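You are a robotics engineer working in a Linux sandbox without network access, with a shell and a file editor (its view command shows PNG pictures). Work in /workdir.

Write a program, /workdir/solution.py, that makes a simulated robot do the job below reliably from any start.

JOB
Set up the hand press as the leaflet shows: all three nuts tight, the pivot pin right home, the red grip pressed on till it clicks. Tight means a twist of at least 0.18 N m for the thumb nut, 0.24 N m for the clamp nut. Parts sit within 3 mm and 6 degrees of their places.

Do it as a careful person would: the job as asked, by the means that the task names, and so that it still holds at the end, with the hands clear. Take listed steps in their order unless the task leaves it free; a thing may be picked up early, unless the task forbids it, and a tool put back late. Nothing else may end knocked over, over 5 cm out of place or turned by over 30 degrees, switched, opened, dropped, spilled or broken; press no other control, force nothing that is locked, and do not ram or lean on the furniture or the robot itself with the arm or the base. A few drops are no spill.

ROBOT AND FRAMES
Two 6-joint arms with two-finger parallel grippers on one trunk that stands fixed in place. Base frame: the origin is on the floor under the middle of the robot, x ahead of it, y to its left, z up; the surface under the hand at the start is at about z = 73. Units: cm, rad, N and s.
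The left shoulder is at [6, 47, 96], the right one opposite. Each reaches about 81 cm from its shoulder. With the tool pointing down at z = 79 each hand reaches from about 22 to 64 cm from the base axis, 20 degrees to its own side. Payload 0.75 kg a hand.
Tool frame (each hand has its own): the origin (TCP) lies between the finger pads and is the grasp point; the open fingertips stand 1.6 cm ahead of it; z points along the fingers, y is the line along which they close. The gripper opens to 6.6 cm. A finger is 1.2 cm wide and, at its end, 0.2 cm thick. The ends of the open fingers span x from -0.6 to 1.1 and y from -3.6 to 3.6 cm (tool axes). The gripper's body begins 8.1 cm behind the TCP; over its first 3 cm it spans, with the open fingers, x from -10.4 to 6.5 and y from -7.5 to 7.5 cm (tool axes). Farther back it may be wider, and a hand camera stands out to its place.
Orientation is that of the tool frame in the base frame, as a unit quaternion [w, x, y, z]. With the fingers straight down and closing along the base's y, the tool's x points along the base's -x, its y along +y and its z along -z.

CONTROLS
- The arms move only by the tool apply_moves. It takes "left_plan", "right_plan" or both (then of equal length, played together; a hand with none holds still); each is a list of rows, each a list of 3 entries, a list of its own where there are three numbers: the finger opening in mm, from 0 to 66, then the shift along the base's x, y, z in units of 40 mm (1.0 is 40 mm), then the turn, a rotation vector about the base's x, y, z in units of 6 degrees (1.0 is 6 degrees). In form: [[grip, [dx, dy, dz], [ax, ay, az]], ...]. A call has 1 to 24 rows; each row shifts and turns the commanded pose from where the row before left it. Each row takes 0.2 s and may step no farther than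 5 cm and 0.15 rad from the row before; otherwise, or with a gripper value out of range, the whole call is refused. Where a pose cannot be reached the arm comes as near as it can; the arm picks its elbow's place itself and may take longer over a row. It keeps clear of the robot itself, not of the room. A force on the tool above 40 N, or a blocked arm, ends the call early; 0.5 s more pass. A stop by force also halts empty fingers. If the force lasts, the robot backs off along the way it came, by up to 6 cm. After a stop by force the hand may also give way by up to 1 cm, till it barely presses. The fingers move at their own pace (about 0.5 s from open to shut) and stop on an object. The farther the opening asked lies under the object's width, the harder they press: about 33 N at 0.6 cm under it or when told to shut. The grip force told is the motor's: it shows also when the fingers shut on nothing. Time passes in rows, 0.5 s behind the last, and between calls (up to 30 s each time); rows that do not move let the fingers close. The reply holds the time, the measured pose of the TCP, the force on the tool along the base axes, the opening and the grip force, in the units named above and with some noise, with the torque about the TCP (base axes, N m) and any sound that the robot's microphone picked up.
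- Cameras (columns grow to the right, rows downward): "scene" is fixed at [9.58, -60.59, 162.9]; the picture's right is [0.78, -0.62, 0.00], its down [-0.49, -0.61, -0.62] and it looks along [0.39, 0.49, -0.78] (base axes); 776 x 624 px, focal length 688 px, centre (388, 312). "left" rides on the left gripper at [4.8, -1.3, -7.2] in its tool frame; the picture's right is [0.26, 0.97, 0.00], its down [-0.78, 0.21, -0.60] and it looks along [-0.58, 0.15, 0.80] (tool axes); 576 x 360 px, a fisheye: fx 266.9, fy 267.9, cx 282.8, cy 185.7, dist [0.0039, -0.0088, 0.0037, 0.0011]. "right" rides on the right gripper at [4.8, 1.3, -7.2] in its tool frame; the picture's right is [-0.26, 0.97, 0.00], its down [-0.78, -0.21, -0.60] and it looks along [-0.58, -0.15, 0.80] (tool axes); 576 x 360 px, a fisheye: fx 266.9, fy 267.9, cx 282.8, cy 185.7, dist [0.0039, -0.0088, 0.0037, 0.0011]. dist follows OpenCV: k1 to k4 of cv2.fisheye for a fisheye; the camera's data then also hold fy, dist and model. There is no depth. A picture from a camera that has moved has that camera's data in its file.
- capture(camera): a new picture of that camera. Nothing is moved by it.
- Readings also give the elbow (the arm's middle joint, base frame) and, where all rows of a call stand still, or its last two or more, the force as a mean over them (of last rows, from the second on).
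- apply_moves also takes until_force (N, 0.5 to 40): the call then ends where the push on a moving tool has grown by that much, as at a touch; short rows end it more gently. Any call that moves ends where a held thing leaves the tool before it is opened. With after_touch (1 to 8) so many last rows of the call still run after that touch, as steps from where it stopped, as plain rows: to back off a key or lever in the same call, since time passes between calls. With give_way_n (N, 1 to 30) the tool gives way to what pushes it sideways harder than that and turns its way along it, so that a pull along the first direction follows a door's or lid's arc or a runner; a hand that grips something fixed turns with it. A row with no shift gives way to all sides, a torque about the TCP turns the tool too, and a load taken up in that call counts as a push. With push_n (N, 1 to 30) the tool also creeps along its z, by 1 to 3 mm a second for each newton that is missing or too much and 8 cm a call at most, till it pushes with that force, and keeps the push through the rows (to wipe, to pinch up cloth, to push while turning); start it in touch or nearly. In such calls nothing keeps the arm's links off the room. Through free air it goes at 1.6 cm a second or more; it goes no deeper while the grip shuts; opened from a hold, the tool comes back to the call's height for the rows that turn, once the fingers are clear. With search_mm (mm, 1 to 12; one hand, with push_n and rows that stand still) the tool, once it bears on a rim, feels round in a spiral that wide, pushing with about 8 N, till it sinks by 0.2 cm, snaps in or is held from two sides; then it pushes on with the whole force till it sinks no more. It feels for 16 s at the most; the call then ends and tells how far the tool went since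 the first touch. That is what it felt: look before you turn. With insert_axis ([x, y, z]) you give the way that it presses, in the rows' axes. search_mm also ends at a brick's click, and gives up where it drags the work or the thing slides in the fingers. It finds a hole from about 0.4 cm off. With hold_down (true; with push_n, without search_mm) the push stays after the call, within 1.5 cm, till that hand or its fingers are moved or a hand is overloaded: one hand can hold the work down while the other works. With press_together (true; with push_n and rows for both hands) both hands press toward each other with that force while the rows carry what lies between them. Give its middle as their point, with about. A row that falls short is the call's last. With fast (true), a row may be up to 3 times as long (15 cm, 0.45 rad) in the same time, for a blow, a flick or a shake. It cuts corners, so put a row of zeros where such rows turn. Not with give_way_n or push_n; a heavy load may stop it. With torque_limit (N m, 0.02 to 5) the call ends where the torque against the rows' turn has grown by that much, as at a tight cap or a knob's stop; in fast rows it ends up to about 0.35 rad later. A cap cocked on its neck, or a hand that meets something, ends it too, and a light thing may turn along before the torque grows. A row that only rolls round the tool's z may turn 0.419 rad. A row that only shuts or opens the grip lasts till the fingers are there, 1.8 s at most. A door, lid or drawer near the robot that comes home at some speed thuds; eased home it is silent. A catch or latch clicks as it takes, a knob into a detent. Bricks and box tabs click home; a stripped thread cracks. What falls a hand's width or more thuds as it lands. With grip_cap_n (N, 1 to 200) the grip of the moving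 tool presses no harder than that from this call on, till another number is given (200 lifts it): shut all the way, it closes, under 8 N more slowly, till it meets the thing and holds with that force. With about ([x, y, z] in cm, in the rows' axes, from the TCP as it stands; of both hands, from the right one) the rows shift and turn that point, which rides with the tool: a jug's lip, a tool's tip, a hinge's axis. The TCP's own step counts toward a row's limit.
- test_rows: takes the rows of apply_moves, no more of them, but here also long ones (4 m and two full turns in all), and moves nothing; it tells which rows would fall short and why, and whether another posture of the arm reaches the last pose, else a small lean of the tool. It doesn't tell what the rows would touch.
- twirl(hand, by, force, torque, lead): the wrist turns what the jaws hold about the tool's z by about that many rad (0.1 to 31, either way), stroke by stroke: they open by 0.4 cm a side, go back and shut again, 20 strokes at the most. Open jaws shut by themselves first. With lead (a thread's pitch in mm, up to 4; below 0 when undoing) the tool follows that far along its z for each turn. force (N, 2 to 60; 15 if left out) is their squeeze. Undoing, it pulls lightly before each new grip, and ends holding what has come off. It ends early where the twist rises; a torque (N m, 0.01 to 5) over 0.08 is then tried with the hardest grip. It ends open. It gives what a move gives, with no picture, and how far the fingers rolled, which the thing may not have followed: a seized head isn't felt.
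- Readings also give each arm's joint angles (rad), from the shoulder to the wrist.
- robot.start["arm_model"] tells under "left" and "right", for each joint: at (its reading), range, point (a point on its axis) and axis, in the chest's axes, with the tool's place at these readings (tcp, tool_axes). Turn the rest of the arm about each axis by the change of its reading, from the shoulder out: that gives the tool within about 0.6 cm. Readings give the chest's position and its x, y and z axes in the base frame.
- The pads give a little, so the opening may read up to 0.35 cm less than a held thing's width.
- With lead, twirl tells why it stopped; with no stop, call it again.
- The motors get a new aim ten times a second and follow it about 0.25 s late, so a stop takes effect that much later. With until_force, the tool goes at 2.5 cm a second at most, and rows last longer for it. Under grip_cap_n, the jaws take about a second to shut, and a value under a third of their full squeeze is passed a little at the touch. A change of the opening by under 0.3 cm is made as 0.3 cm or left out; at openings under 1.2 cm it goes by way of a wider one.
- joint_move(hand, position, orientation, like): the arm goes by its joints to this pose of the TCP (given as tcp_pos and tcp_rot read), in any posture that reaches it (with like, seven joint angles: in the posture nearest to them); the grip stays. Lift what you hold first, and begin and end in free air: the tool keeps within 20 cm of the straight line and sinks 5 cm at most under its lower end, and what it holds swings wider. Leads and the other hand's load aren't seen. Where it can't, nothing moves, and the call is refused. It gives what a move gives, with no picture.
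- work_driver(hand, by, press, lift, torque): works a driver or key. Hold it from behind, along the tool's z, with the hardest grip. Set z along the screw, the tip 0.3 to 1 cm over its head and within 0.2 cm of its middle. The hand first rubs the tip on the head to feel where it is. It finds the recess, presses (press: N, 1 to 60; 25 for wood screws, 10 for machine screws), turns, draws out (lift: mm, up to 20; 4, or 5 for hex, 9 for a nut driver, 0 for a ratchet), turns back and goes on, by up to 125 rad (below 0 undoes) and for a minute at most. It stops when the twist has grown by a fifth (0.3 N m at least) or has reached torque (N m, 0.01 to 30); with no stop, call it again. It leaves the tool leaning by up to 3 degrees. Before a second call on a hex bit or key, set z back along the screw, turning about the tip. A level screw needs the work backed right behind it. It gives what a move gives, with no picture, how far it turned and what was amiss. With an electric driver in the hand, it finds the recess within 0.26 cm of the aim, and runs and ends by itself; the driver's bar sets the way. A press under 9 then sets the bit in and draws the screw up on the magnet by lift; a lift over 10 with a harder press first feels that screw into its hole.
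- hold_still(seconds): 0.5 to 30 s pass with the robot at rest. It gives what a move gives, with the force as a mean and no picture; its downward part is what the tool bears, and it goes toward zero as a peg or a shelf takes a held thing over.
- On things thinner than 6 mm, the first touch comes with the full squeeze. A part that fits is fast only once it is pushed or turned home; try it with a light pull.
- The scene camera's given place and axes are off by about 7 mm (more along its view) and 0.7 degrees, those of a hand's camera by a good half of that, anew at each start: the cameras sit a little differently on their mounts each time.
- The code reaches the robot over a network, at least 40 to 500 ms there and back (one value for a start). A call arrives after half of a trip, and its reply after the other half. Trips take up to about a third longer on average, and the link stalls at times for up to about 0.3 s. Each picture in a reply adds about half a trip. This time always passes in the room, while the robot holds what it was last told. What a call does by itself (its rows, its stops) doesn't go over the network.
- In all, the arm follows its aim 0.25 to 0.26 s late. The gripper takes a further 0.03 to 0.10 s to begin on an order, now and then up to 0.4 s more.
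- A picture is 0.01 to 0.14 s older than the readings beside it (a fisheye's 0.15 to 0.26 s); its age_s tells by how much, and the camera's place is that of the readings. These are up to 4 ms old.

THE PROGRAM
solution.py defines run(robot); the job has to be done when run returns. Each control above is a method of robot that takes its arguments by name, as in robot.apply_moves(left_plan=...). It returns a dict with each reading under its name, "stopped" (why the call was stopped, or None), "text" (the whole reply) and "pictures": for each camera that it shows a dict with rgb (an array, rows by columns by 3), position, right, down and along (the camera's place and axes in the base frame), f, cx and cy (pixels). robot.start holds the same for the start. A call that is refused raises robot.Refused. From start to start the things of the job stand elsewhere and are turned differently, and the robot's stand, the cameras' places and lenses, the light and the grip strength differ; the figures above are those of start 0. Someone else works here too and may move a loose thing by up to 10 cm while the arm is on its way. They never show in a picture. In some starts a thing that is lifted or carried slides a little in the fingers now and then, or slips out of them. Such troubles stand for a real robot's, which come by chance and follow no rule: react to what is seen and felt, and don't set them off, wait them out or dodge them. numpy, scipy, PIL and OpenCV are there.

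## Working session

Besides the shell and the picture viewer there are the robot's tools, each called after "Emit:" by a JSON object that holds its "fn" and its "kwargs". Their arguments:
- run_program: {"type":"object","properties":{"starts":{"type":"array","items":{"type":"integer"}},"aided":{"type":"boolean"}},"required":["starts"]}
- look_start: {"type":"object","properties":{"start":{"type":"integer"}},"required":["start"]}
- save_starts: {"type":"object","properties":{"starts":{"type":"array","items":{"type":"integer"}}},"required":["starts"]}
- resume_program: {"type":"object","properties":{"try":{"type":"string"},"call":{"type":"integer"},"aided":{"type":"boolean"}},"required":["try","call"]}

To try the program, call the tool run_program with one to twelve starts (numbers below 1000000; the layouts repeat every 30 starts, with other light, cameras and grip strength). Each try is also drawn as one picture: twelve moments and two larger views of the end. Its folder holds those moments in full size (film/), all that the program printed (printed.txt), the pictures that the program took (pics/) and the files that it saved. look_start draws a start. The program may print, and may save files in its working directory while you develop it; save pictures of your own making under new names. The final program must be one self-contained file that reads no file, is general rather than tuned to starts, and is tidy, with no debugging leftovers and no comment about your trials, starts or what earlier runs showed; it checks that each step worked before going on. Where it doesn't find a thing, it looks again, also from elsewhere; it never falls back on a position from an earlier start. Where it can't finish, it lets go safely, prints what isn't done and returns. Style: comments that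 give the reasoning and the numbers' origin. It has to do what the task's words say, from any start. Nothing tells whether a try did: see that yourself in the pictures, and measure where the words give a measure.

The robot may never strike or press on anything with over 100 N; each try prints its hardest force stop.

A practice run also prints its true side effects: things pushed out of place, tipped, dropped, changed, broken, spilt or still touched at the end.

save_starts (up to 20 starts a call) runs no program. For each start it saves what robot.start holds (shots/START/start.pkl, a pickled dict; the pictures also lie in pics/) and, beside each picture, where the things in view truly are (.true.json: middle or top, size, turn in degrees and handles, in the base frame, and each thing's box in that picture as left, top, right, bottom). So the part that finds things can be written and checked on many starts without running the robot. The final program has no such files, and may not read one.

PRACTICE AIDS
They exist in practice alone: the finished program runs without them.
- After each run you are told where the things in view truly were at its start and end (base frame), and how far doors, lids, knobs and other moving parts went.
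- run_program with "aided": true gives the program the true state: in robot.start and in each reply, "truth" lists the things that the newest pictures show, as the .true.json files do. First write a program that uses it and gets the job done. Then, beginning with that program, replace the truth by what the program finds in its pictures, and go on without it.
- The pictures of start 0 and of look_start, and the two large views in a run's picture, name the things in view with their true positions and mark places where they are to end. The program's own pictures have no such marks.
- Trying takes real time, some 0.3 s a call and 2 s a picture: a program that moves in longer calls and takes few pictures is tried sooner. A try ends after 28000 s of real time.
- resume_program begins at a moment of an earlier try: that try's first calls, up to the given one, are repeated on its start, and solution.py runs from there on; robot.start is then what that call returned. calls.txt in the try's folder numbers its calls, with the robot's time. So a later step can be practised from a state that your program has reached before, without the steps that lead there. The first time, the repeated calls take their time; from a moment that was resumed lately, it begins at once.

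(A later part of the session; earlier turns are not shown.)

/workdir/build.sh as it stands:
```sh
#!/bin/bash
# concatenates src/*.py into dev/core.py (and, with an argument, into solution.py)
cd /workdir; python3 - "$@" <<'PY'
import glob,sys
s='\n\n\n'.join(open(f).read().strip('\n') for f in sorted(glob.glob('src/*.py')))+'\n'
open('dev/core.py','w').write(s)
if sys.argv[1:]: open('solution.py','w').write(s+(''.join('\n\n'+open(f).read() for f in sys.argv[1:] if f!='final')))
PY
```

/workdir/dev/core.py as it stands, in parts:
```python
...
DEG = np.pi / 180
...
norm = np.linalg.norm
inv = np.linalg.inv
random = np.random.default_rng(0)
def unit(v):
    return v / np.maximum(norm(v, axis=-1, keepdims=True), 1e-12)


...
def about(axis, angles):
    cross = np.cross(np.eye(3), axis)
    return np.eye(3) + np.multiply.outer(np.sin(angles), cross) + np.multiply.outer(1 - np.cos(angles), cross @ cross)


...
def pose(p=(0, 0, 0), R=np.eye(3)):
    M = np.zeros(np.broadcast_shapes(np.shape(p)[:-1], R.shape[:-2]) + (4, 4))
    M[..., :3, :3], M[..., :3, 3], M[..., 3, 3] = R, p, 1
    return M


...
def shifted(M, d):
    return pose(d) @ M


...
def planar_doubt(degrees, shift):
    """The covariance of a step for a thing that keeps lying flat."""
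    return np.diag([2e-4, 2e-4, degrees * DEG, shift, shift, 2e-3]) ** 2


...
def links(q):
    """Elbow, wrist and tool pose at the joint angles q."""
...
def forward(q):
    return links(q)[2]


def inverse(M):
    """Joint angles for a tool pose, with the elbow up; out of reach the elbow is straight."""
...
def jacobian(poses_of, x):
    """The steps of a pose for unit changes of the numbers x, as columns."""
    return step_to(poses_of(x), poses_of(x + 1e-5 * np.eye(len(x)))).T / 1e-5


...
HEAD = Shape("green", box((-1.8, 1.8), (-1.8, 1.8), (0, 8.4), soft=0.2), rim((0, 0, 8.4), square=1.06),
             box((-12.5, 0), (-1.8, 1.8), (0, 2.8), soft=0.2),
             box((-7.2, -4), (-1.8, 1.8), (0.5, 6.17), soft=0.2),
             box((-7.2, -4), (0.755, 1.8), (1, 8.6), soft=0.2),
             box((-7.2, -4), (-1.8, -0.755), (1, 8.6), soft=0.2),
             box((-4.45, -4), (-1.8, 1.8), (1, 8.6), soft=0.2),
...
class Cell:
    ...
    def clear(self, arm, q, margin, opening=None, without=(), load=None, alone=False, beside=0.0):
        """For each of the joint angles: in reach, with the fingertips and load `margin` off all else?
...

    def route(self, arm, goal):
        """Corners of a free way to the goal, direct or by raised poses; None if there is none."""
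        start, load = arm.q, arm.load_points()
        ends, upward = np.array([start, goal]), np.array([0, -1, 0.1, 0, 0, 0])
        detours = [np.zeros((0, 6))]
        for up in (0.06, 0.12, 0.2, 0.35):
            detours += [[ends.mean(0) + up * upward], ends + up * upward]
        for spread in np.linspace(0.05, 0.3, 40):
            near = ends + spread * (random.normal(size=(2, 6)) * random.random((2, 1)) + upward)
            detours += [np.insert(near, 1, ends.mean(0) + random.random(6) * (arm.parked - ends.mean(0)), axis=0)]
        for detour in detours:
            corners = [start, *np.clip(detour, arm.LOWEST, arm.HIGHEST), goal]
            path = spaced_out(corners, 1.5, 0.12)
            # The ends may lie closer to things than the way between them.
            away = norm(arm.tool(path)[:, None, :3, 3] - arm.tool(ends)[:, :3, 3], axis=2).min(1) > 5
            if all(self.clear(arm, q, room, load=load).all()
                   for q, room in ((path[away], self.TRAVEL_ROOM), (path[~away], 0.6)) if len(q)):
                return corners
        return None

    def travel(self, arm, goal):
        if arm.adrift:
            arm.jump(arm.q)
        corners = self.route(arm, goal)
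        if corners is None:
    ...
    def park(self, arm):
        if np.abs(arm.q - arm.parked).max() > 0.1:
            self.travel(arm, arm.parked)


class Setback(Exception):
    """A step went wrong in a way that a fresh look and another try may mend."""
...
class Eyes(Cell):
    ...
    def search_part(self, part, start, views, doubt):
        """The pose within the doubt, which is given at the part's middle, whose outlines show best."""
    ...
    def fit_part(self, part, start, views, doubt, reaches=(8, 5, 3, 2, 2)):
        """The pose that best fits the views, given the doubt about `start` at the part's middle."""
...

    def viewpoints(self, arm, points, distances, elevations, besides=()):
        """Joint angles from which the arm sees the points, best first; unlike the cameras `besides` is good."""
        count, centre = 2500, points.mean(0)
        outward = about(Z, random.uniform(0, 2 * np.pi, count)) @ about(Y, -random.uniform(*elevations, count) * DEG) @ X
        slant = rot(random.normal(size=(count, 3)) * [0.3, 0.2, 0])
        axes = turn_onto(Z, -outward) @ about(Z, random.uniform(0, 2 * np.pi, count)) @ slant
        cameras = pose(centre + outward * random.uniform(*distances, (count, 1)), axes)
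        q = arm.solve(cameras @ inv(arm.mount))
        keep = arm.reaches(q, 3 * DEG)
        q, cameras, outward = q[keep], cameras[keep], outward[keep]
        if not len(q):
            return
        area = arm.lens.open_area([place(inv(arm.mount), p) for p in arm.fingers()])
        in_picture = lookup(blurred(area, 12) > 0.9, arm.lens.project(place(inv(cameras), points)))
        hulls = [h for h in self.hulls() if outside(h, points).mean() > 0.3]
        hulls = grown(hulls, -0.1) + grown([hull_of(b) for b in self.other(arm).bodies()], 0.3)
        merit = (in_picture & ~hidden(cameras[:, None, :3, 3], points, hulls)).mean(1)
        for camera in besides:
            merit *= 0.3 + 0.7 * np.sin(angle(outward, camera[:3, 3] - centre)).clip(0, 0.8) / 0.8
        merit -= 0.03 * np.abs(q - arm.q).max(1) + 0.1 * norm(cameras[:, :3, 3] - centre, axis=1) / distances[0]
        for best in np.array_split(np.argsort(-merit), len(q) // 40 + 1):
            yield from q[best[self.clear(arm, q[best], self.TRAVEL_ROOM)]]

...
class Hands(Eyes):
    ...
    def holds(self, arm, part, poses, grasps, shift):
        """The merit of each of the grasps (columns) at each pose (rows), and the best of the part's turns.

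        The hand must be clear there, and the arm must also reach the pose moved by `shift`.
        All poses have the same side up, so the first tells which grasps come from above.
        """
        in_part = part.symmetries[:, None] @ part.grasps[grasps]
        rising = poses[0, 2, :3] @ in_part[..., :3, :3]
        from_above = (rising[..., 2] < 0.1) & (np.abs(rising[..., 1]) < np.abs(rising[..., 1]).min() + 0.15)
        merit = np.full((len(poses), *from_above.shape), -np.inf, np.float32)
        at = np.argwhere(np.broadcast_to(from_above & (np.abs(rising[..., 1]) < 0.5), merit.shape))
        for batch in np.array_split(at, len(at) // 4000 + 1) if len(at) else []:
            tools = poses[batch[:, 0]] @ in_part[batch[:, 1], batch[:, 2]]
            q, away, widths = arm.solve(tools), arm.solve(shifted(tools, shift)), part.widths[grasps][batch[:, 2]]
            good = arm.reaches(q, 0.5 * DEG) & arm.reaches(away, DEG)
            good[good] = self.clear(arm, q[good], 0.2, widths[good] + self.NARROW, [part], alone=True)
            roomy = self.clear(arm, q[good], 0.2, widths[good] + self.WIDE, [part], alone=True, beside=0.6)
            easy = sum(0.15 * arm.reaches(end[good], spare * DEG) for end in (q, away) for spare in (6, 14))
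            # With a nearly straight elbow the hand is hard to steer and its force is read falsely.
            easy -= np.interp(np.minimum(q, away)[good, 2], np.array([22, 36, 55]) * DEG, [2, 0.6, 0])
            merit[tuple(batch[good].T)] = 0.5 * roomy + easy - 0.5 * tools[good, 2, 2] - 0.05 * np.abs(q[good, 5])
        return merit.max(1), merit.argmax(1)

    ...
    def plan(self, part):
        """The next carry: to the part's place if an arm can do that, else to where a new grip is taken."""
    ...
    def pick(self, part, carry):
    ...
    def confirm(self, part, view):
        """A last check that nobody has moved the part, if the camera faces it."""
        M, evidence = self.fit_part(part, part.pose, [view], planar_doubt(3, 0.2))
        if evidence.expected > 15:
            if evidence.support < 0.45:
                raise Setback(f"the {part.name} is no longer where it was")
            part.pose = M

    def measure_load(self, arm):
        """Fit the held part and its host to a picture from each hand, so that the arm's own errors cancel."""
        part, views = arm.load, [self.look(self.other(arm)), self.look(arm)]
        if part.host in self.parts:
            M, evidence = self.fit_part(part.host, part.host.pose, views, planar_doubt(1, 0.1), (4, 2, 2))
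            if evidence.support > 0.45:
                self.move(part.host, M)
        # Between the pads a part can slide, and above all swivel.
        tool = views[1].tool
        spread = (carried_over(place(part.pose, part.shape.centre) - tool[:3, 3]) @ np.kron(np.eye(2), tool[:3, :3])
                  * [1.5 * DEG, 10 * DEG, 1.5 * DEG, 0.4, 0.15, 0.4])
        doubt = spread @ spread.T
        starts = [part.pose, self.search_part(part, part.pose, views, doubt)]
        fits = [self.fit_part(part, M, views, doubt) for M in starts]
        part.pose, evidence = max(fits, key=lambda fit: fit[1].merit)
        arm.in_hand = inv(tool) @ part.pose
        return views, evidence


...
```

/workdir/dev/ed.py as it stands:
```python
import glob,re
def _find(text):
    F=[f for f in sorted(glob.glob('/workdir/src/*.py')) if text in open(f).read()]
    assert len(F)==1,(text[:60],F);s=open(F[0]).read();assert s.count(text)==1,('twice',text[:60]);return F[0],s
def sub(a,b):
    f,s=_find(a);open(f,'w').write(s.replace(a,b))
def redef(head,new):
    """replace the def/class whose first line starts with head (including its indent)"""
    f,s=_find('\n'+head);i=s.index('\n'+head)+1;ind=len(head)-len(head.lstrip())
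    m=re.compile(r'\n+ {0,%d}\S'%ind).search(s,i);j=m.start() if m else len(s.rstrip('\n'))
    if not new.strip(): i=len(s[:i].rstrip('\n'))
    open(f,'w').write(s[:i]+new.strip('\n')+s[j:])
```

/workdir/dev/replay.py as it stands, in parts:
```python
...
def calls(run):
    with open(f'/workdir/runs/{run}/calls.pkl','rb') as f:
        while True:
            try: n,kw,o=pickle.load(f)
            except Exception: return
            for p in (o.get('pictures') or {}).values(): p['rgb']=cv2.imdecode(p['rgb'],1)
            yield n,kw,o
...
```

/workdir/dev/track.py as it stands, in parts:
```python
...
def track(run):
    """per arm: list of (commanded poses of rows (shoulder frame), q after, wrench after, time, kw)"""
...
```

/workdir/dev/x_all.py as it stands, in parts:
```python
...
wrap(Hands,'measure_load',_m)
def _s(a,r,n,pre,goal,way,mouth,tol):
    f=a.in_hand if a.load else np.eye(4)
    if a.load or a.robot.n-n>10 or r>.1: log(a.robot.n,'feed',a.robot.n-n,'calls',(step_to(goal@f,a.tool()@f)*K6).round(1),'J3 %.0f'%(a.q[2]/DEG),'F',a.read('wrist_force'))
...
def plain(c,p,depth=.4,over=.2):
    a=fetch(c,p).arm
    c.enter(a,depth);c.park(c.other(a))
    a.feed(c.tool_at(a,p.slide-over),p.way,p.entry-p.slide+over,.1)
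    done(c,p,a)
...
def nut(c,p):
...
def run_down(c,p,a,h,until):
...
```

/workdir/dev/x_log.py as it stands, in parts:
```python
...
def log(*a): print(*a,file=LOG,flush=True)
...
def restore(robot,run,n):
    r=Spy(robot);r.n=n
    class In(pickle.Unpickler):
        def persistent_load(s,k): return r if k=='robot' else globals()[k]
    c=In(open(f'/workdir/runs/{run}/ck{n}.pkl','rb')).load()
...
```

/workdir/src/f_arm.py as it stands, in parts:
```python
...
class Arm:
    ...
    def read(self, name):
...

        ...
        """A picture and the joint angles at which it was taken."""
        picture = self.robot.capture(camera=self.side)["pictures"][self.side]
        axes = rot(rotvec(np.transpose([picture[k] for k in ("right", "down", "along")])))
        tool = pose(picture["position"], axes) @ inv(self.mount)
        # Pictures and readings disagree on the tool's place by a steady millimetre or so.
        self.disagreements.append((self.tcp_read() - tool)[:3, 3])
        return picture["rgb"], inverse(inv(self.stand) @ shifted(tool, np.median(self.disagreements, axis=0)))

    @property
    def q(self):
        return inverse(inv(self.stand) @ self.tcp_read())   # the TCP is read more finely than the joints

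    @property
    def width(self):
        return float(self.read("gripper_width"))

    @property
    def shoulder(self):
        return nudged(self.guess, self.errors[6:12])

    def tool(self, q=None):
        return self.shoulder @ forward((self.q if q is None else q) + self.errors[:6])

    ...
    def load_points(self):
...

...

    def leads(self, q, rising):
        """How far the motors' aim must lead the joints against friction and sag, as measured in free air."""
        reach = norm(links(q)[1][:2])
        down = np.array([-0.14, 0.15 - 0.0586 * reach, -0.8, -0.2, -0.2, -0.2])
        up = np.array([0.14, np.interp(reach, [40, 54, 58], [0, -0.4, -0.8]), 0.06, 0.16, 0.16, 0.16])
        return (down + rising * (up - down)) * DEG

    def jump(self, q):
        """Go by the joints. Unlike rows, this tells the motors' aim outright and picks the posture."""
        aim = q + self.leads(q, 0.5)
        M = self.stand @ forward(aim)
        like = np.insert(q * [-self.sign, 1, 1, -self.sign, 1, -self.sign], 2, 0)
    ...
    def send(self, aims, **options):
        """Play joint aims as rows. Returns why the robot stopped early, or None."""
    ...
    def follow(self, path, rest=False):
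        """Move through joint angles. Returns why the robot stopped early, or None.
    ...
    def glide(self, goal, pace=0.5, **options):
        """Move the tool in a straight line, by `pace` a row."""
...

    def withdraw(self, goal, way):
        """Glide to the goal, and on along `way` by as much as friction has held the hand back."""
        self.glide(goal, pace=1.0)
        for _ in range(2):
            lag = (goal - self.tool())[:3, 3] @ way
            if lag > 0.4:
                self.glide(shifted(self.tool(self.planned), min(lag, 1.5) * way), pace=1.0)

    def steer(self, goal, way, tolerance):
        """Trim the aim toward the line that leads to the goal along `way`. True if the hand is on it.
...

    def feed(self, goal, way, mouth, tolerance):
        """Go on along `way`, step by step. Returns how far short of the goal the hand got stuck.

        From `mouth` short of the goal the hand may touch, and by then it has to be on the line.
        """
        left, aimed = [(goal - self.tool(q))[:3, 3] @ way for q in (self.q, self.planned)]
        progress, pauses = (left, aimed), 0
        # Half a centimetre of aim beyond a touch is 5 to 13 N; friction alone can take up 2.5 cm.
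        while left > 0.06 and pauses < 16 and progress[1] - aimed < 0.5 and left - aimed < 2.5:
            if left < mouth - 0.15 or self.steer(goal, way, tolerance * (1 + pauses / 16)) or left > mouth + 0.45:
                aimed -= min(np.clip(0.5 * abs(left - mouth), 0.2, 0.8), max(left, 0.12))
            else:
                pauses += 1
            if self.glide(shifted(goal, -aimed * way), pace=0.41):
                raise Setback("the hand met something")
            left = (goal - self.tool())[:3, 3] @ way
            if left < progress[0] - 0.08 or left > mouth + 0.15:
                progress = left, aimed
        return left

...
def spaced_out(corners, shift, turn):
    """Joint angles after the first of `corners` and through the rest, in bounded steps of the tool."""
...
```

View /workdir/runs/025_start2/film.png

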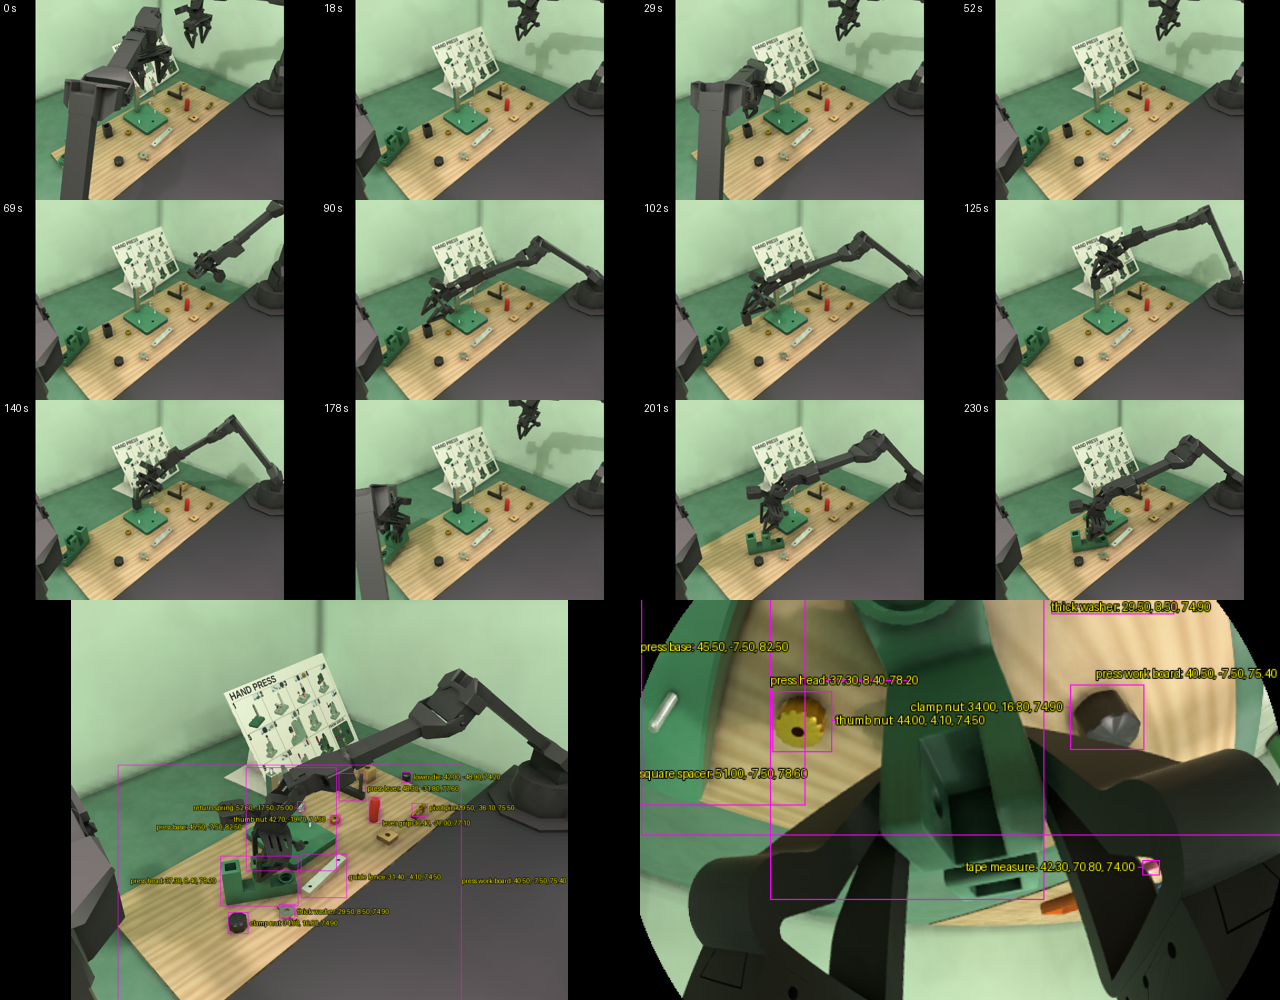

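```bash
cd /workdir && ./py - <<'E'
from track import *
for run,side,rng in(('025_start2','right',[53,54,55,56,57,58,141,143,144,145,146,147,148]),('025_start2','left',[108,110,111,112,113,114,116]),('025_start4','left',[89,91,92,149,151,152,153]),('024_start4','left',[92,93,94,95,96,118,121,122,128])):
  for d in track(run)[side]:
    if d['i'] in rng:
        e,w,M=links(d['q']);r=[norm(x[:2]) for x in(e,w,M[:3,3])]
        dq=inverse(d['rows'][min(3,len(d['rows'])-1)])-inverse(d['rows'][0])
        print(d['i'],'q',(d['q'][1:3]/DEG).round(0),'r',np.round(r),'dq',(dq[1:3]/DEG).round(1),'aim-q',((d['aim']-d['q'])[1:3]/DEG).round(1),'tau',d['tau'].round(1),d['F'])
E
```

```text
53 q [63. 55.] r [29. 56. 72.] dq [ 0.3 -0.1] aim-q [-0.6 -0.1] tau [-0.3  2.1  0.7 -0.1 -0.7  0. ] [-2.6 -3.2  3.9]
54 q [63. 55.] r [29. 56. 72.] dq [0. 0.] aim-q [-0.6 -0.1] tau [-0.1  2.9  1.1 -0.2 -0.5  0. ] [-2.9 -3.5  4.8]
55 q [54. 57.] r [28. 56. 71.] dq [-5.8  2.1] aim-q [-3.7 -0.8] tau [ 0.7 -5.2 -2.5  0.4  0.4 -0.1] [ 3.2  2.5 -7.7]
56 q [54. 57.] r [28. 56. 71.] dq [-0.8 -0.2] aim-q [-3.9 -0.7] tau [-0.2 -6.7 -4.   0.7 -0.1 -0.1] [-0.4  0.4 -9.6]
57 q [32. 75.] r [21. 50. 59.] dq [-10.   7.] aim-q [-1.9 -0.2] tau [ 0.4 -2.  -0.8  0.4  0.3  0. ] [ 2.3  0.6 -3.3]
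141 q [53. 58.] r [27. 55. 65.] dq [0.2 0. ] aim-q [-0.6 -0. ] tau [ 0.5  2.2  0.7  0.  -0.2 -0. ] [-0.4 -2.2  4.2]
143 q [53. 59.] r [28. 55. 65.] dq [0.2 0.1] aim-q [-0.6 -0.2] tau [ 0.5  0.9 -0.8  0.  -1.  -0.1] [-2.2 -5.6  3.2]
144 q [53. 58.] r [28. 55. 65.] dq [0. 0.] aim-q [-0.7 -0.1] tau [-0.1  3.   1.8 -0.   0.2  0.1] [0.8 1.1 5.1]
145 q [53. 58.] r [28. 56. 65.] dq [-3.9 -1.7] aim-q [-4.4 -1.4] tau [ 0.  -6.8 -2.3 -0.   0.4 -0. ] [  3.7   6.7 -12.6]
146 q [53. 57.] r [27. 56. 65.] dq [-1.2 -0.6] aim-q [-5.6 -1.2] tau [-0.5 -7.1  0.7 -0.   2.7  0. ] [ 11.3  21.7 -16.2]
147 q [53. 57.] r [27. 56. 64.] dq [-1.1 -0.8] aim-q [-6.6 -1.9] tau [ 0.5 -9.8 -1.2  0.1  2.4 -0. ] [ 11.2  18.5 -20.5]
148 q [53. 57.] r [27. 56. 64.] dq [-4.3  4.2] aim-q [0. 0.] tau [ 0.1 -4.5 -6.4  0.1 -3.9  0. ] [ -8.9 -15.9  -2.2]
108 q [42. 77.] r [25. 51. 50.] dq [0.2 0.1] aim-q [-0.3 -0.1] tau [0.4 2.3 1.8 0.2 0.3 0. ] [ 2.2 -2.   4.2]
110 q [42. 76.] r [24. 51. 50.] dq [-4.5 -1.2] aim-q [-4.1 -0.2] tau [-0.2 -6.2 -3.4 -0.   0.2 -0. ] [ -1.3   1.2 -12.5]
111 q [41. 76.] r [24. 51. 50.] dq [-0.7 -0.3] aim-q [-4.  -0.6] tau [ 0.2 -6.  -2.9  0.1  0.5 -0. ] [ -0.2  -0.2 -12.6]
112 q [34. 89.] r [22. 47. 48.] dq [-2.3  3.1] aim-q [-2.1 -0.3] tau [-0.1 -2.4 -0.1  0.   0.8  0.1] [ 3.  -3.1 -6.3]
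113 q [35. 89.] r [22. 47. 48.] dq [2.2 0.1] aim-q [-0.9 -0.2] tau [ 0.2 -1.2 -1.9  0.  -1.1  0. ] [-3.   2.8 -0.6]
114 q [36. 89.] r [22. 47. 48.] dq [ 0.6 -0.6] aim-q [-0.8 -0.9] tau [-0.4 -3.6 -6.2 -0.4 -3.2  0. ] [-9.1 11.7 -2.1]
116 q [36. 89.] r [23. 47. 48.] dq [ 0.4 -0.2] aim-q [-0.7 -0.7] tau [-0.1 -2.8 -4.7 -0.3 -2.4  0. ] [-7.1  8.4 -1.6]
89 q [50. 82.] r [27. 49. 51.] dq [ 0.2 -0. ] aim-q [-0.2 -0.7] tau [ 1.   0.2 -2.4 -0.6 -2.1  0. ] [-9.2  0.8  4.4]
91 q [47. 83.] r [26. 49. 50.] dq [-5.3  1.7] aim-q [-3.2  0. ] tau [-2.2 -2.6  2.3  0.2  3.4  0. ] [ 13.4   0.4 -10.8]
92 q [47. 83.] r [26. 49. 50.] dq [-0.6  0.1] aim-q [-3.2  0. ] tau [-2.1 -2.6  2.3  0.2  3.3  0. ] [ 13.2   0.2 -10.5]
149 q [ 42. 104.] r [24. 41. 57.] dq [ 0.4 -0.1] aim-q [ 0.1 -0.7] tau [-0.2  1.7 -1.   0.3 -0.3  0. ] [-6.2  4.3  5.5]
151 q [ 39. 105.] r [24. 41. 57.] dq [-6.1  1.7] aim-q [-3.7  0.2] tau [ 1.2 -6.9 -1.   0.   1.9  0. ] [  8.6  -7.7 -15.5]
152 q [ 37. 105.] r [23. 41. 57.] dq [-2.2  0.3] aim-q [-3.8 -0. ] tau [ 1.  -7.4 -1.5  0.   1.8 -0.1] [  8.3  -7.  -16.1]
153 q [33. 84.] r [21. 48. 62.] dq [-2.4 -9.7] aim-q [0. 0.] tau [ 0.6  0.2  0.3 -0.2  0.1 -0.1] [ 0.  -1.2  0.4]
92 q [ 42. 104.] r [25. 41. 57.] dq [0. 0.] aim-q [-0.4  0.1] tau [ 0.2  2.2  0.8  0.  -0.5  0.1] [-1.8  0.1  4.5]
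93 q [ 41. 106.] r [24. 41. 56.] dq [-5.  2.] aim-q [-3.8  0.4] tau [ 0.8 -6.2 -0.7  0.   1.6  0.1] [  7.8  -6.8 -14.6]
94 q [38. 66.] r [23. 52. 62.] dq [-2.4 -5.8] aim-q [-2.5 -0.1] tau [-0.2 -3.8 -2.8  1.1 -0.5  0. ] [-1.4  1.8 -6.1]
95 q [39. 68.] r [24. 52. 62.] dq [2.2 1.8] aim-q [-2.6 -0.2] tau [-0.8 -4.6 -4.5  1.4 -1.3 -0. ] [-5.2  7.4 -7.6]
118 q [40. 68.] r [24. 52. 62.] dq [-3.6 -1.8] aim-q [-4.  -0.3] tau [ 0.7 -6.7 -3.1  1.2  1.  -0.1] [  2.8  -3.8 -11.3]
121 q [40. 69.] r [24. 52. 62.] dq [0.9 1.3] aim-q [-3.1  0.4] tau [ 1.7 -2.7  1.   0.2  2.1  0.1] [  7.3 -11.1  -4.6]
122 q [40. 70.] r [24. 52. 62.] dq [-0.6  0.7] aim-q [-3.6  0.4] tau [ 2.3 -3.2  1.3  0.2  2.6  0.1] [  8.7 -14.   -5.6]
128 q [42. 72.] r [25. 52. 62.] dq [0.8 0.3] aim-q [-0.9  0.2] tau [ 0.5  0.7 -0.6  0.3 -1.  -0.1] [-4.5  2.2  2.2]
```

```bash
cd /workdir && ./py - <<'E'
from track import *
import os
D=[];S=[]
for run in sorted(os.listdir('/workdir/runs')):
  if run<'011' or not os.path.exists(f'/workdir/runs/{run}/calls.pkl'): continue
  for i,(n,kw,o) in enumerate(calls(run)):
    for s in('left','right'):
      if s+'_plan' in kw:
        q=inverse(inv(pose([6,47 if s=='left' else -47,96]))@pose(o[s+'_tcp_pos'],Rotation.from_quat(np.roll(o[s+'_tcp_rot'],-1)).as_matrix()))
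        w=unit(links(q)[1]);F=np.array(o[s+'_wrist_force']);D.append((q[2]/DEG,F@w,norm(F)))
        if o['stopped'] and 'limit' in o['stopped']: print(run,i,s,(q[1:3]/DEG).round(),F,o['stopped'][-60:])
D=np.array(D);print(len(D))
for a in range(20,150,10):
    m=(D[:,0]>=a)&(D[:,0]<a+10)
    if m.any(): print(a,m.sum(),np.percentile(D[m,1],[0,5,95,100]).round())
E
```

```text
018_start0 59 right [ 31. 109.] [-1.2 -1.6  0.2]  after the stop); the commanded pose is now the measured one
021_start2 76 left [60. 30.] [-8.8 24.9 -6.1]  after the stop); the commanded pose is now the measured one
021_start2 81 left [60. 31.] [-8.4 21.8 -4. ]  after the stop); the commanded pose is now the measured one
021_start2 82 left [60. 32.] [-7.5 21.  -5.9]  after the stop); the commanded pose is now the measured one
021_start2 83 left [60. 32.] [-7.5 22.1 -4.2]  after the stop); the commanded pose is now the measured one
025_start2 148 right [53. 57.] [ -8.9 -15.9  -2.2]  after the stop); the commanded pose is now the measured one
2461
20 5 [-28. -27.  12.  14.]
30 25 [-29. -27.  18.  24.]
40 63 [-24. -22.  27.  32.]
50 878 [-25. -17.  10.  24.]
60 457 [-20. -17.  12.  22.]
70 205 [-24. -18.  15.  19.]
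80 208 [-20. -15.  16.  20.]
90 141 [-13. -12.  13.  15.]
100 207 [-13.  -9.  11.  13.]
110 148 [-11.  -9.  10.  12.]
120 36 [-10.  -9.  10.  11.]
130 31 [-8. -8.  9. 10.]
140 46 [-9. -8.  7.  8.]
```

```bash
cd /workdir
./py - <<'E'
from ed import *
redef('    def leads(self','''
    def leads(self, q, rising):
        """How far the motors' aim must lead the joints against friction and sag, as measured in free air."""
        reach = norm(links(q)[1][:2])
        down = np.array([-0.14, 0.15 - 0.0586 * reach, -0.8, -0.2, -0.2, -0.2])
        up = np.array([0.14, np.interp(reach, [40, 54, 58], [0, -0.4, -0.8]), 0.06, 0.16, 0.16, 0.16])
        if self.laden:
            sag = jacobian(forward, q)[5] * [0, 0.023, 0.01, 0.075, 0.075, 0.075]   # degrees per cm of lever
            down, up = down + sag - 0.35 * np.abs(sag), up + sag + 0.35 * np.abs(sag)
        return (down + rising * (up - down)) * DEG
''')
sub('''    @property
    def shoulder(self):''','''    @property
    def laden(self):
        return self.load is not None and self.load.shape is HEAD    # 5 N; no other part weighs much

    @property
    def shoulder(self):''')
sub('''        for _ in range(2):
            lag =''','''        for _ in range(4):
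            lag =''')
redef('    def feed(self','''
    def feed(self, goal, way, mouth, tolerance, force=4.0):
        """Go on along `way`, step by step. Returns how far short of the goal the hand got stuck.

        From `mouth` short of the goal the hand may touch, and by then it has to be on the line.
        Friction alone stalls it too, so it counts as stuck only once it also presses `force` harder.
        """
        def state():
            return np.array([(goal - self.tool(q))[:3, 3] @ way for q in (self.q, self.planned)]
                            + [self.read("wrist_force") @ way])

        at_last_advance, pauses = state(), 0
        while True:
            left, aimed, _ = state()
            if left < at_last_advance[0] - 0.08 or left > mouth + 0.15:
                at_last_advance = state()
            _, urged, pressed = at_last_advance - state()
            stuck = urged > 0.3 and pressed > force or urged > 0.3 * force or left - aimed > 3
            if left < 0.06 or stuck or pauses > 16:
                return left
            if left < mouth - 0.15 or self.steer(goal, way, tolerance * (1 + pauses / 16)) or left > mouth + 0.45:
                aimed -= min(np.clip(0.5 * abs(left - mouth), 0.2, 0.8), max(left, 0.12))
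            else:
                pauses += 1
            if self.glide(shifted(goal, -aimed * way), pace=0.41):
                raise Setback("the hand met something")
''')
redef('    def route(self','''
    def route(self, arm, goal):
        """Corners of a free way to the goal, direct or by raised poses; None if there is none."""
        start, load = arm.q, arm.load_points()
        ends, upward = np.array([start, goal]), np.array([0, -1, 0.1, 0, 0, 0])
        raised = ends.copy()
        if arm.laden:   # shoulder and elbow turning against each other would be read as a force of over 40 N
            raised[:, 1:3] = ends[:, 1:3].min(0).clip(None, 70 * DEG)
        detours = [raised]
        for up in (0.06, 0.12, 0.2, 0.35):
            detours += [[ends.mean(0) + up * upward]] * (not arm.laden) + [raised + up * upward]
        for spread in np.linspace(0.05, 0.3, 40):
            near = raised + spread * (random.normal(size=(2, 6)) * random.random((2, 1)) + upward)
            detours += [np.insert(near, 1, ends.mean(0) + random.random(6) * (arm.parked - ends.mean(0)), axis=0)]
        for detour in detours:
            corners = [start, *np.clip(detour, arm.LOWEST, arm.HIGHEST), goal]
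            path = spaced_out(corners, 1.5, 0.12)
            # The ends may lie closer to things than the way between them.
            away = norm(arm.tool(path)[:, None, :3, 3] - arm.tool(ends)[:, :3, 3], axis=2).min(1) > 5
            if all(self.clear(arm, q, room, load=load).all()
                   for q, room in ((path[away], self.TRAVEL_ROOM), (path[~away], 0.6)) if len(q)):
                return corners
        return None
''')
sub('''        if arm.laden:   # shoulder and elbow turning against each other would be read as a force of over 40 N
            raised[:, 1:3] = ends[:, 1:3].min(0).clip(None, 70 * DEG)
''','''        if arm.laden and ends[:, 2].min() < 75 * DEG:
            # Far out, shoulder and elbow turning against each other would be read as a force of over 40 N.
            raised[:, 1:3] = ends[:, 1:3].min(0)
''')
sub('''            easy -= np.interp(np.minimum(q, away)[good, 2], np.array([22, 36, 55]) * DEG, [2, 0.6, 0])
''','''            bend = np.minimum(q, away)[good, 2] / DEG - 20 * (part.shape is HEAD)
            easy -= np.interp(bend, [2, 22, 36, 55], [4, 2, 0.6, 0])
''')
sub('''        M, evidence = self.fit_part(part, part.pose, [view], planar_doubt(3, 0.2))
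''','''        M, evidence = self.refit(part, [view], planar_doubt(3, 0.25))
''')
sub('''        doubt = spread @ spread.T
        starts = [part.pose, self.search_part(part, part.pose, views, doubt)]
        fits = [self.fit_part(part, M, views, doubt) for M in starts]
        part.pose, evidence = max(fits, key=lambda fit: fit[1].merit)
''','''        part.pose, evidence = self.refit(part, views, spread @ spread.T)
''')
sub('''    def viewpoints(self''','''    def refit(self, part, views, doubt):
        starts = [part.pose, self.search_part(part, part.pose, views, doubt)]
        return max((self.fit_part(part, M, views, doubt) for M in starts), key=lambda fit: fit[1].merit)

    def viewpoints(self''')
E
sed -i 's/def _s(a,r,n,pre,goal,way,mouth,tol)/def _s(a,r,n,pre,goal,way,mouth,tol,force=0)/' dev/x_all.py
cat > dev/x_nut.py <<'E'
def run(robot):
    two=robot.start['time_s']<170
    c,P=restore(robot,*(('025_start2',92) if two else ('025_start4',133)))
    try:
        plain(c,P['head'])
        if c.o[0]<50:
            plain(c,P['washer'])
            p=P['clamp nut'];a,h=nut(c,p);run_down(c,p,a,h,.12)
        else:
            for n in('spring','ram','lever'): plain(c,P[n],over=.1 if n in('spring','ram') else .2)
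            p=P['pivot pin'];plain(c,p,.8)
            p=P['red grip'];plain(c,p,.5,-.5)
    except Setback as e: log('SETBACK',e)
E
./build.sh dev/x_log.py dev/x_truth.py dev/x_all.py dev/x_nut.py && python3 -c "import solution"; grep -E '^ *92' runs/025_start2/calls.txt | cut -c1-80;  grep -E '^ *133' runs/025_start4/calls.txt | cut -c1-80
```

```text
92 146.1 s capture
133 190.6 s capture
```

Emit:
{"fn": "resume_program", "kwargs": {"try": "025_start2", "call": 92, "aided": true}}

```text
start 2: the program ran to its end; ended at 226 s after 54 calls; force stops 1, the hardest at 40 N; side effects: press head is still touched; press head does not stay where it was left; picture: runs/026_start2/film.png
truly, at the start (base frame, cm): lower die middle [42.0, -48.9, 74.2], turned 176.0 degrees; guide fence middle [31.4, -4.1, 74.5], turned 97.0 degrees; square spacer middle [49.3, 10.8, 76.6], turned -13.0 degrees; press head middle [50.4, 25.5, 78.2], turned -157.0 degrees; thick washer middle [29.5, 8.5, 74.9], turned -90.0 degrees; return spring middle [52.6, -17.5, 75.0], turned 82.0 degrees; press ram middle [56.7, -24.3, 78.5], turned -79.0 degrees; press lever middle [48.3, -31.8, 77.6], turned -85.0 degrees; pivot pin middle [29.5, -36.1, 75.5], turned -44.0 degrees; thumb nut middle [44.0, 4.1, 74.5], turned 33.0 degrees; thumb nut middle [42.7, -19.7, 74.5], turned -106.0 degrees; clamp nut middle [34.0, 16.8, 74.9], turned -31.0 degrees; lever grip middle [36.4, -27.0, 77.1], turned -139.0 degrees; press base middle [45.5, -7.5, 82.5], turned -90.0 degrees; press work board middle [40.5, -7.5, 75.4], turned -90.0 degrees
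truly, at the end (base frame, cm): lower die middle [42.0, -48.9, 74.2], turned 176.0 degrees; guide fence middle [31.4, -4.1, 74.5], turned 97.0 degrees; square spacer middle [51.0, -7.5, 78.6], turned 0.0 degrees; press head middle [39.5, 8.5, 80.1], turned -46.0 degrees; thick washer middle [29.5, 8.5, 74.9], turned -90.0 degrees; press ram middle [56.7, -24.3, 78.5], turned -79.0 degrees; press lever middle [48.3, -31.8, 77.6], turned -85.0 degrees; pivot pin middle [29.5, -36.1, 75.5], turned -36.0 degrees; thumb nut middle [44.0, 4.1, 74.5], turned 33.0 degrees; thumb nut middle [42.7, -19.7, 74.5], turned -106.0 degrees; clamp nut middle [34.0, 16.8, 74.9], turned -31.0 degrees; lever grip middle [36.4, -27.0, 77.1], turned -139.0 degrees; press base middle [45.5, -7.5, 82.5], turned -90.0 degrees; press work board middle [40.5, -7.5, 75.4], turned -90.0 degrees
```

Emit:
{"fn": "resume_program", "kwargs": {"try": "025_start4", "call": 133, "aided": true}}

```text
start 4: the program ran to its end; ended at 217 s after 20 calls; force stops 0; side effects: none; picture: runs/027_start4/film.png
truly, at the start (base frame, cm): lower die middle [29.1, -30.6, 75.1], turned -149.0 degrees; guide fence middle [31.5, -2.2, 74.5], turned 153.0 degrees; square spacer middle [54.1, 33.1, 76.6], turned 132.0 degrees; press head middle [54.4, 15.8, 78.2], turned -104.0 degrees; thick washer middle [34.5, 18.5, 74.9], turned -90.0 degrees; return spring middle [59.2, -30.1, 75.0], turned 68.0 degrees; press ram middle [50.8, -18.0, 78.5], turned 167.0 degrees; press lever middle [53.3, -21.8, 77.6], turned -85.0 degrees; pivot pin middle [34.5, -26.1, 75.5], turned -44.0 degrees; thumb nut middle [38.5, 13.5, 74.5], turned -73.0 degrees; thumb nut middle [40.4, -9.3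, 74.5], turned 56.0 degrees; clamp nut middle [36.0, 36.5, 74.9], turned -154.0 degrees; lever grip middle [45.1, -22.3, 77.1], turned 67.0 degrees; press work board middle [45.5, 2.5, 75.4], turned -90.0 degrees; press base middle [50.5, 2.5, 82.5], turned -90.0 degrees
truly, at the end (base frame, cm): lower die middle [45.6, 2.5, 76.0], turned -80.0 degrees; guide fence middle [31.5, -2.2, 74.5], turned 153.0 degrees; square spacer middle [56.1, 2.4, 78.6], turned 180.0 degrees; press head middle [60.6, 10.9, 78.2], turned -115.0 degrees; thick washer middle [34.5, 18.5, 74.9], turned -90.0 degrees; return spring middle [59.2, -30.1, 75.0], turned 68.0 degrees; press ram middle [50.8, -18.0, 78.5], turned 167.0 degrees; press lever middle [53.4, -21.8, 77.6], turned -85.0 degrees; pivot pin middle [34.5, -26.2, 75.5], turned -36.0 degrees; thumb nut middle [38.5, 13.5, 74.5], turned -73.0 degrees; thumb nut middle [40.4, -9.3, 74.5], turned 56.0 degrees; clamp nut middle [36.0, 36.5, 74.9], turned -154.0 degrees; lever grip middle [45.1, -22.3, 77.1], turned 67.0 degrees; press base middle [50.6, 2.5, 82.5], turned -90.0 degrees; press work board middle [45.5, 2.5, 75.4], turned -90.0 degrees; leaflet middle [77.3, -21.8, 86.3], turned -90.0 degrees
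```

```bash
cd /workdir && ./lg runs/026_start2/log.txt; ./lg runs/027_start4/log.txt
```

```text
===== head left False 3.6 tilt 6 cpu 9.98
108 feed 13 calls [0.1 0.3 0.2 -0.3 1.5 0.2] J3 76 F [-1.2 0.7 3.]
 110 179 picked l err None F [-1.1 0.3 -11.9] w 3.58
120 feed 9 calls [-0.2 0.1 0.1 1.2 -1.5 3.1] J3 78 F [-0.4 1.1 6.5]
===== head right True 3.6 tilt 36 cpu 0.05
137 feed 12 calls [-0.6 0.3 0.1 -0.7 -1. -1.] J3 68 F [-0.6 -1.2 4.2]
 TEXT 140 stops so far: 1 | @2: the arm was blocked
 TEXT 141 stops so far: 1
 TEXT 142 stops so far: 2 | @1: the arm was blocked
 TEXT 143 stops so far: 2
 143 223 picked r err None F [7.8 14.5 -20.9] w 3.58
 TEXT 144 stops so far: 2
 TEXT 145 stops so far: 2
 TEXT 146 | @4: the force on the tool passed its limit at 40 N (the readings are from after the stop)
SETBACK the arm was stopped on its way
===== head left True 3.6 tilt 60 cpu 0.10
150 feed 14 calls [-0.1 0.3 -0.4 0.2 0.6 -2.2] J3 105 F [-6.6 4.1 5.6]
 152 214 picked l err None F [9.2 -6.6 -16.5] w 3.58
 TEXT 153 @6: the held thing left the tool
SETBACK the arm was stopped on its way
```

```bash
cd /workdir && cat > dev/tr2.py <<'E'
from replay import *
run,s,a,b,n0=sys.argv[1],sys.argv[2],int(sys.argv[3]),int(sys.argv[4]),int(sys.argv[5]) if sys.argv[5:] else 0
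t=0
for i,(n,kw,o) in enumerate(calls(run),n0):
    if a<=i<=b:
        q=inverse(inv(pose([6,47 if s=='left' else -47,96]))@pose(o[s+'_tcp_pos'],Rotation.from_quat(np.roll(o[s+'_tcp_rot'],-1)).as_matrix()))
        P=kw.get(s+'_plan',[]);print(i,n[:5],len(P),'%.1f'%(o['time_s']-t),'d',(sum(np.array(r[1]) for r in P)*4).round(1) if P else '','q',(q/DEG).round(1),'p',np.round(o[s+'_tcp_pos'],1),'F',o[s+'_wrist_force'],o[s+'_gripper_width'],(o['stopped'] or '')[:16])
    t=o['time_s']
E
./py tr2.py 026_start2 right 137 146 92 | ./lg; ./py tr2.py 027_start4 left 150 153 133 | ./lg; python3 -c "
import pickle;s=pickle.load(open('shots/2/start.pkl','rb'));print(s['arm_model']['left'].keys() if isinstance(s['arm_model']['left'],dict) else 0)"
```

```text
dict_keys(['at', 'range', 'point', 'axis', 'slides', 'tcp', 'tool_axes'])Traceback (most recent call last):
  File "/workdir/dev/tr2.py", line 8, in <module>
    t=o['time_s']
      ~^^^^^^^^^^
KeyError: 'time_s'
Traceback (most recent call last):
  File "/workdir/dev/tr2.py", line 8, in <module>
    t=o['time_s']
      ~^^^^^^^^^^
KeyError: 'time_s'
```

```bash
cd /workdir && sed -i "s/    t=o\['time_s'\]/    t=o.get('time_s',t)/; s/if a<=i<=b:/if a<=i<=b and n!='capture':/" dev/tr2.py; ./py tr2.py 026_start2 right 137 146 92 | ./lg; ./py tr2.py 027_start4 left 150 153 133 | ./lg
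```

```text
137 apply 1 0.8 d [0. 0. -0.2] q [60.8 49.4 68.1 -16.3 29.3 30.4] p [39.8 7.9 80.8] F [-0.6, -1.2, 4.2] 5.95 
138 apply 2 1.2 d [0. 0. 0.] q [60.8 49.4 68.2 -16.7 28.9 31.1] p [39.8 7.9 80.8] F [3.8, 7.3, 7.8] 3.58 
139 apply 3 1.2 d [0.6 1.2 7.8] q [60.8 49.2 67.5 -15.4 31.1 30.1] p [39.7 7.7 81.] F [6.6, 13.1, -20.8] 3.58 
140 apply 2 1.4 d [-0.1 -0.1 1.5] q [60.9 49.2 66.8 -14.6 32.9 29.3] p [39.5 7.6 81.1] F [-1.8, -2.4, -1.6] 3.58 stopped in row 2
141 apply 3 1.1 d [0.7 1.4 8.1] q [60.9 49.2 65.1 -14.3 35. 28.9] p [39.7 7.8 82.] F [12.1, 21.2, -21.3] 3.58 
142 apply 1 1.1 d [-0. -0.1 0.9] q [60.9 49.1 65.1 -13.5 35.4 28.1] p [39.5 7.8 81.9] F [2.0, 3.4, -2.1] 3.58 stopped in row 1
143 apply 2 1.0 d [0.7 1.4 7.6] q [60.9 49. 63.9 -13. 36.2 27.8] p [39.7 8.1 82.6] F [7.8, 14.5, -20.9] 3.58 
144 joint 0 0.8 d q [60.9 49. 63.7 -13.1 36. 27.7] p [39.8 8.2 82.8] F [3.6, 5.0, -7.4] 3.58 
145 apply 1 0.8 d [0. 0. 0.] q [60.9 49. 63.8 -13.3 35.8 27.9] p [39.8 8.2 82.8] F [0.6, 0.7, -7.8] 3.58 
146 apply 21 1.3 d [5.5 -17.1 16.4] q [60.9 49. 63.8 -13.1 36.1 28.] p [39.7 8.2 82.8] F [-3.3, -3.0, -2.6] 3.58 stopped in row 4
150 apply 1 0.9 d [0. 0. -0.1] q [-39.1 41.4 104.8 130.5 32.4 29.9] p [54.7 17.9 79.5] F [-6.6, 4.1, 5.6] 5.96 
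151 apply 2 1.2 d [0. 0. 0.] q [-39.1 41.4 104.7 130.7 32.5 29.9] p [54.8 17.9 79.5] F [-5.1, 4.2, 3.9] 3.58 
152 apply 3 1.2 d [0.6 0. 6.1] q [-38.7 37. 105.9 127.6 30.5 33.7] p [54.9 18.1 82.4] F [9.2, -6.6, -16.5] 3.58 
153 apply 24 2.6 d [-4.7 -13.8 16.2] q [-38.5 34.4 86.6 128.5 30.5 33.1] p [62.2 12.3 98.5] F [3.3, -2.1, 1.3] 0.0 stopped in row 6
```

```bash
cd /workdir && cat > dev/x_lift.py <<'E'
def t23(a):
    e,w,_=links(a.q);F=a.read('wrist_force');ax=about(Z,a.q[0])@Y
    return -np.cross(w,F)@ax/100
def ramp(c,a,q2,q3):
    q=np.array([-8*a.sign,q2-4,q3,0,max(12,125-q2-q3),0])*DEG
    if a.adrift: a.jump(a.q)
    a.planned=a.q;a.trim=np.zeros(6);m=q.copy();m[1:3]=np.minimum(q,a.q)[1:3]
    s=a.follow(spaced_out([a.q,m,q,q+np.eye(6)[1]*4*DEG],3,.1))
    q0=a.q;out=[];log(a.side,a.laden,(q0/DEG)[1:3].round(),'r',[round(norm(x[:2])) for x in(links(q0)[1],forward(q0)[:3,3])],'down %.1f %.1f'%((a.aim-q0)[1]/DEG,t23(a)),s)
    for k in range(16):
        s=a.send([a.aim-np.eye(6)[1]*.7*DEG]);out.append('%.1f/%.1f'%((a.q-q0)[1]/DEG,t23(a)))
        if s or (a.q-q0)[1]<-2.5*DEG: break
    log('    ',*out[2:],'lead %.1f'%((a.aim-a.q)[1]/DEG),s)
    return s
def run(robot):
    c,P=restore(robot,'025_start2',92)
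    for a in c.arms:
        for q in((30,80),(49,60)): ramp(c,a,*q)
        c.park(a)
    p=P['head'];k=c.plan(p);c.pick(p,k);a=k.arm;c.park(a)
    for q in((20,95),(30,80),(38,70),(44,62),(50,55),(56,45)):
        if ramp(c,a,*q): break
E
./build.sh dev/x_log.py dev/x_truth.py dev/x_all.py dev/x_lift.py
```

```text
(no output)
```

Emit:
{"fn": "resume_program", "kwargs": {"try": "025_start2", "call": 92, "aided": true}}

```text
start 2: the program crashed; ended at 195 s after 37 calls; force stops 1, the hardest at 40 N; side effects: none; picture: runs/028_start2/film.png
truly, at the start (base frame, cm): lower die middle [42.0, -48.9, 74.2], turned 176.0 degrees; guide fence middle [31.4, -4.1, 74.5], turned 97.0 degrees; square spacer middle [49.3, 10.8, 76.6], turned -13.0 degrees; press head middle [50.4, 25.5, 78.2], turned -157.0 degrees; thick washer middle [29.5, 8.5, 74.9], turned -90.0 degrees; return spring middle [52.6, -17.5, 75.0], turned 82.0 degrees; press ram middle [56.7, -24.3, 78.5], turned -79.0 degrees; press lever middle [48.3, -31.8, 77.6], turned -85.0 degrees; pivot pin middle [29.5, -36.1, 75.5], turned -44.0 degrees; thumb nut middle [44.0, 4.1, 74.5], turned 33.0 degrees; thumb nut middle [42.7, -19.7, 74.5], turned -106.0 degrees; clamp nut middle [34.0, 16.8, 74.9], turned -31.0 degrees; lever grip middle [36.4, -27.0, 77.1], turned -139.0 degrees; press base middle [45.5, -7.5, 82.5], turned -90.0 degrees; press work board middle [40.5, -7.5, 75.4], turned -90.0 degrees
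truly, at the end (base frame, cm): lower die middle [42.0, -48.9, 74.2], turned 176.0 degrees; guide fence middle [31.4, -4.1, 74.5], turned 97.0 degrees; square spacer middle [51.0, -7.5, 78.6], turned 0.0 degrees; press head middle [50.4, 25.5, 78.2], turned -157.0 degrees; thick washer middle [29.5, 8.5, 74.9], turned -90.0 degrees; return spring middle [52.6, -17.5, 75.0], turned 82.0 degrees; press ram middle [56.7, -24.3, 78.5], turned -79.0 degrees; press lever middle [48.3, -31.8, 77.6], turned -85.0 degrees; pivot pin middle [29.5, -36.1, 75.5], turned -36.0 degrees; thumb nut middle [44.0, 4.1, 74.5], turned 33.0 degrees; thumb nut middle [42.7, -19.7, 74.5], turned -106.0 degrees; clamp nut middle [34.0, 16.8, 74.9], turned -31.0 degrees; lever grip middle [36.4, -27.0, 77.1], turned -139.0 degrees; leaflet middle [76.9, -35.5, 86.3], turned -83.0 degrees; tape measure middle [42.3, 70.8, 74.0], turned 130.0 degrees
Traceback (most recent call last):
  File "solution.py", line 1532, in run
    c.park(a)
    ~~~~~~^^^
  File "solution.py", line 948, in park
    self.travel(arm, arm.parked)
    ~~~~~~~~~~~^^^^^^^^^^^^^^^^^
  File "solution.py", line 941, in travel
    raise Setback("no free way for the arm")
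<run_path>.Setback: no free way for the arm
```

```bash
cd /workdir && ./lg runs/028_start2/log.txt
```

```text
left False [30. 79.] r [48, 65] down -0.4 1.5 None
 0.0/-2.1 -0.3/-3.6 -1.0/-2.9 -1.7/-2.7 -2.4/-3.0 -3.1/-2.5 lead -2.9 None
left False [49. 60.] r [55, 71] down -0.3 1.4 None
 0.0/-2.0 -0.0/-3.1 -0.6/-3.5 -1.0/-3.3 -1.7/-3.6 -2.7/-3.5 lead -3.2 None
right False [30. 80.] r [48, 65] down -0.7 1.4 None
 -0.0/-2.6 -0.6/-3.0 -1.2/-3.0 -2.0/-3.0 -2.6/-2.5 lead -2.9 None
 TEXT 121 | @16: the force on the tool passed its limit at 40 N (the readings are from after the stop)
right False [47. 58.] r [55, 72] down 0.0 -1.4 @16: the force on the tool passed its limit at 40 N (the readings are from after the stop)
 -0.9/-3.6 -1.3/-3.9 -2.0/-2.6 -2.5/-3.3 lead -1.7 None
```

```bash
cd /workdir && python3 - <<'E'
s=open('dev/x_lift.py').read()
s=s.replace('''    for a in c.arms:
        for q in((30,80),(49,60)): ramp(c,a,*q)
        c.park(a)
''','').replace('125-q2','120-q2')
open('dev/x_lift.py','w').write(s)
E
./build.sh dev/x_log.py dev/x_truth.py dev/x_all.py dev/x_lift.py
```

```text
(no output)
```

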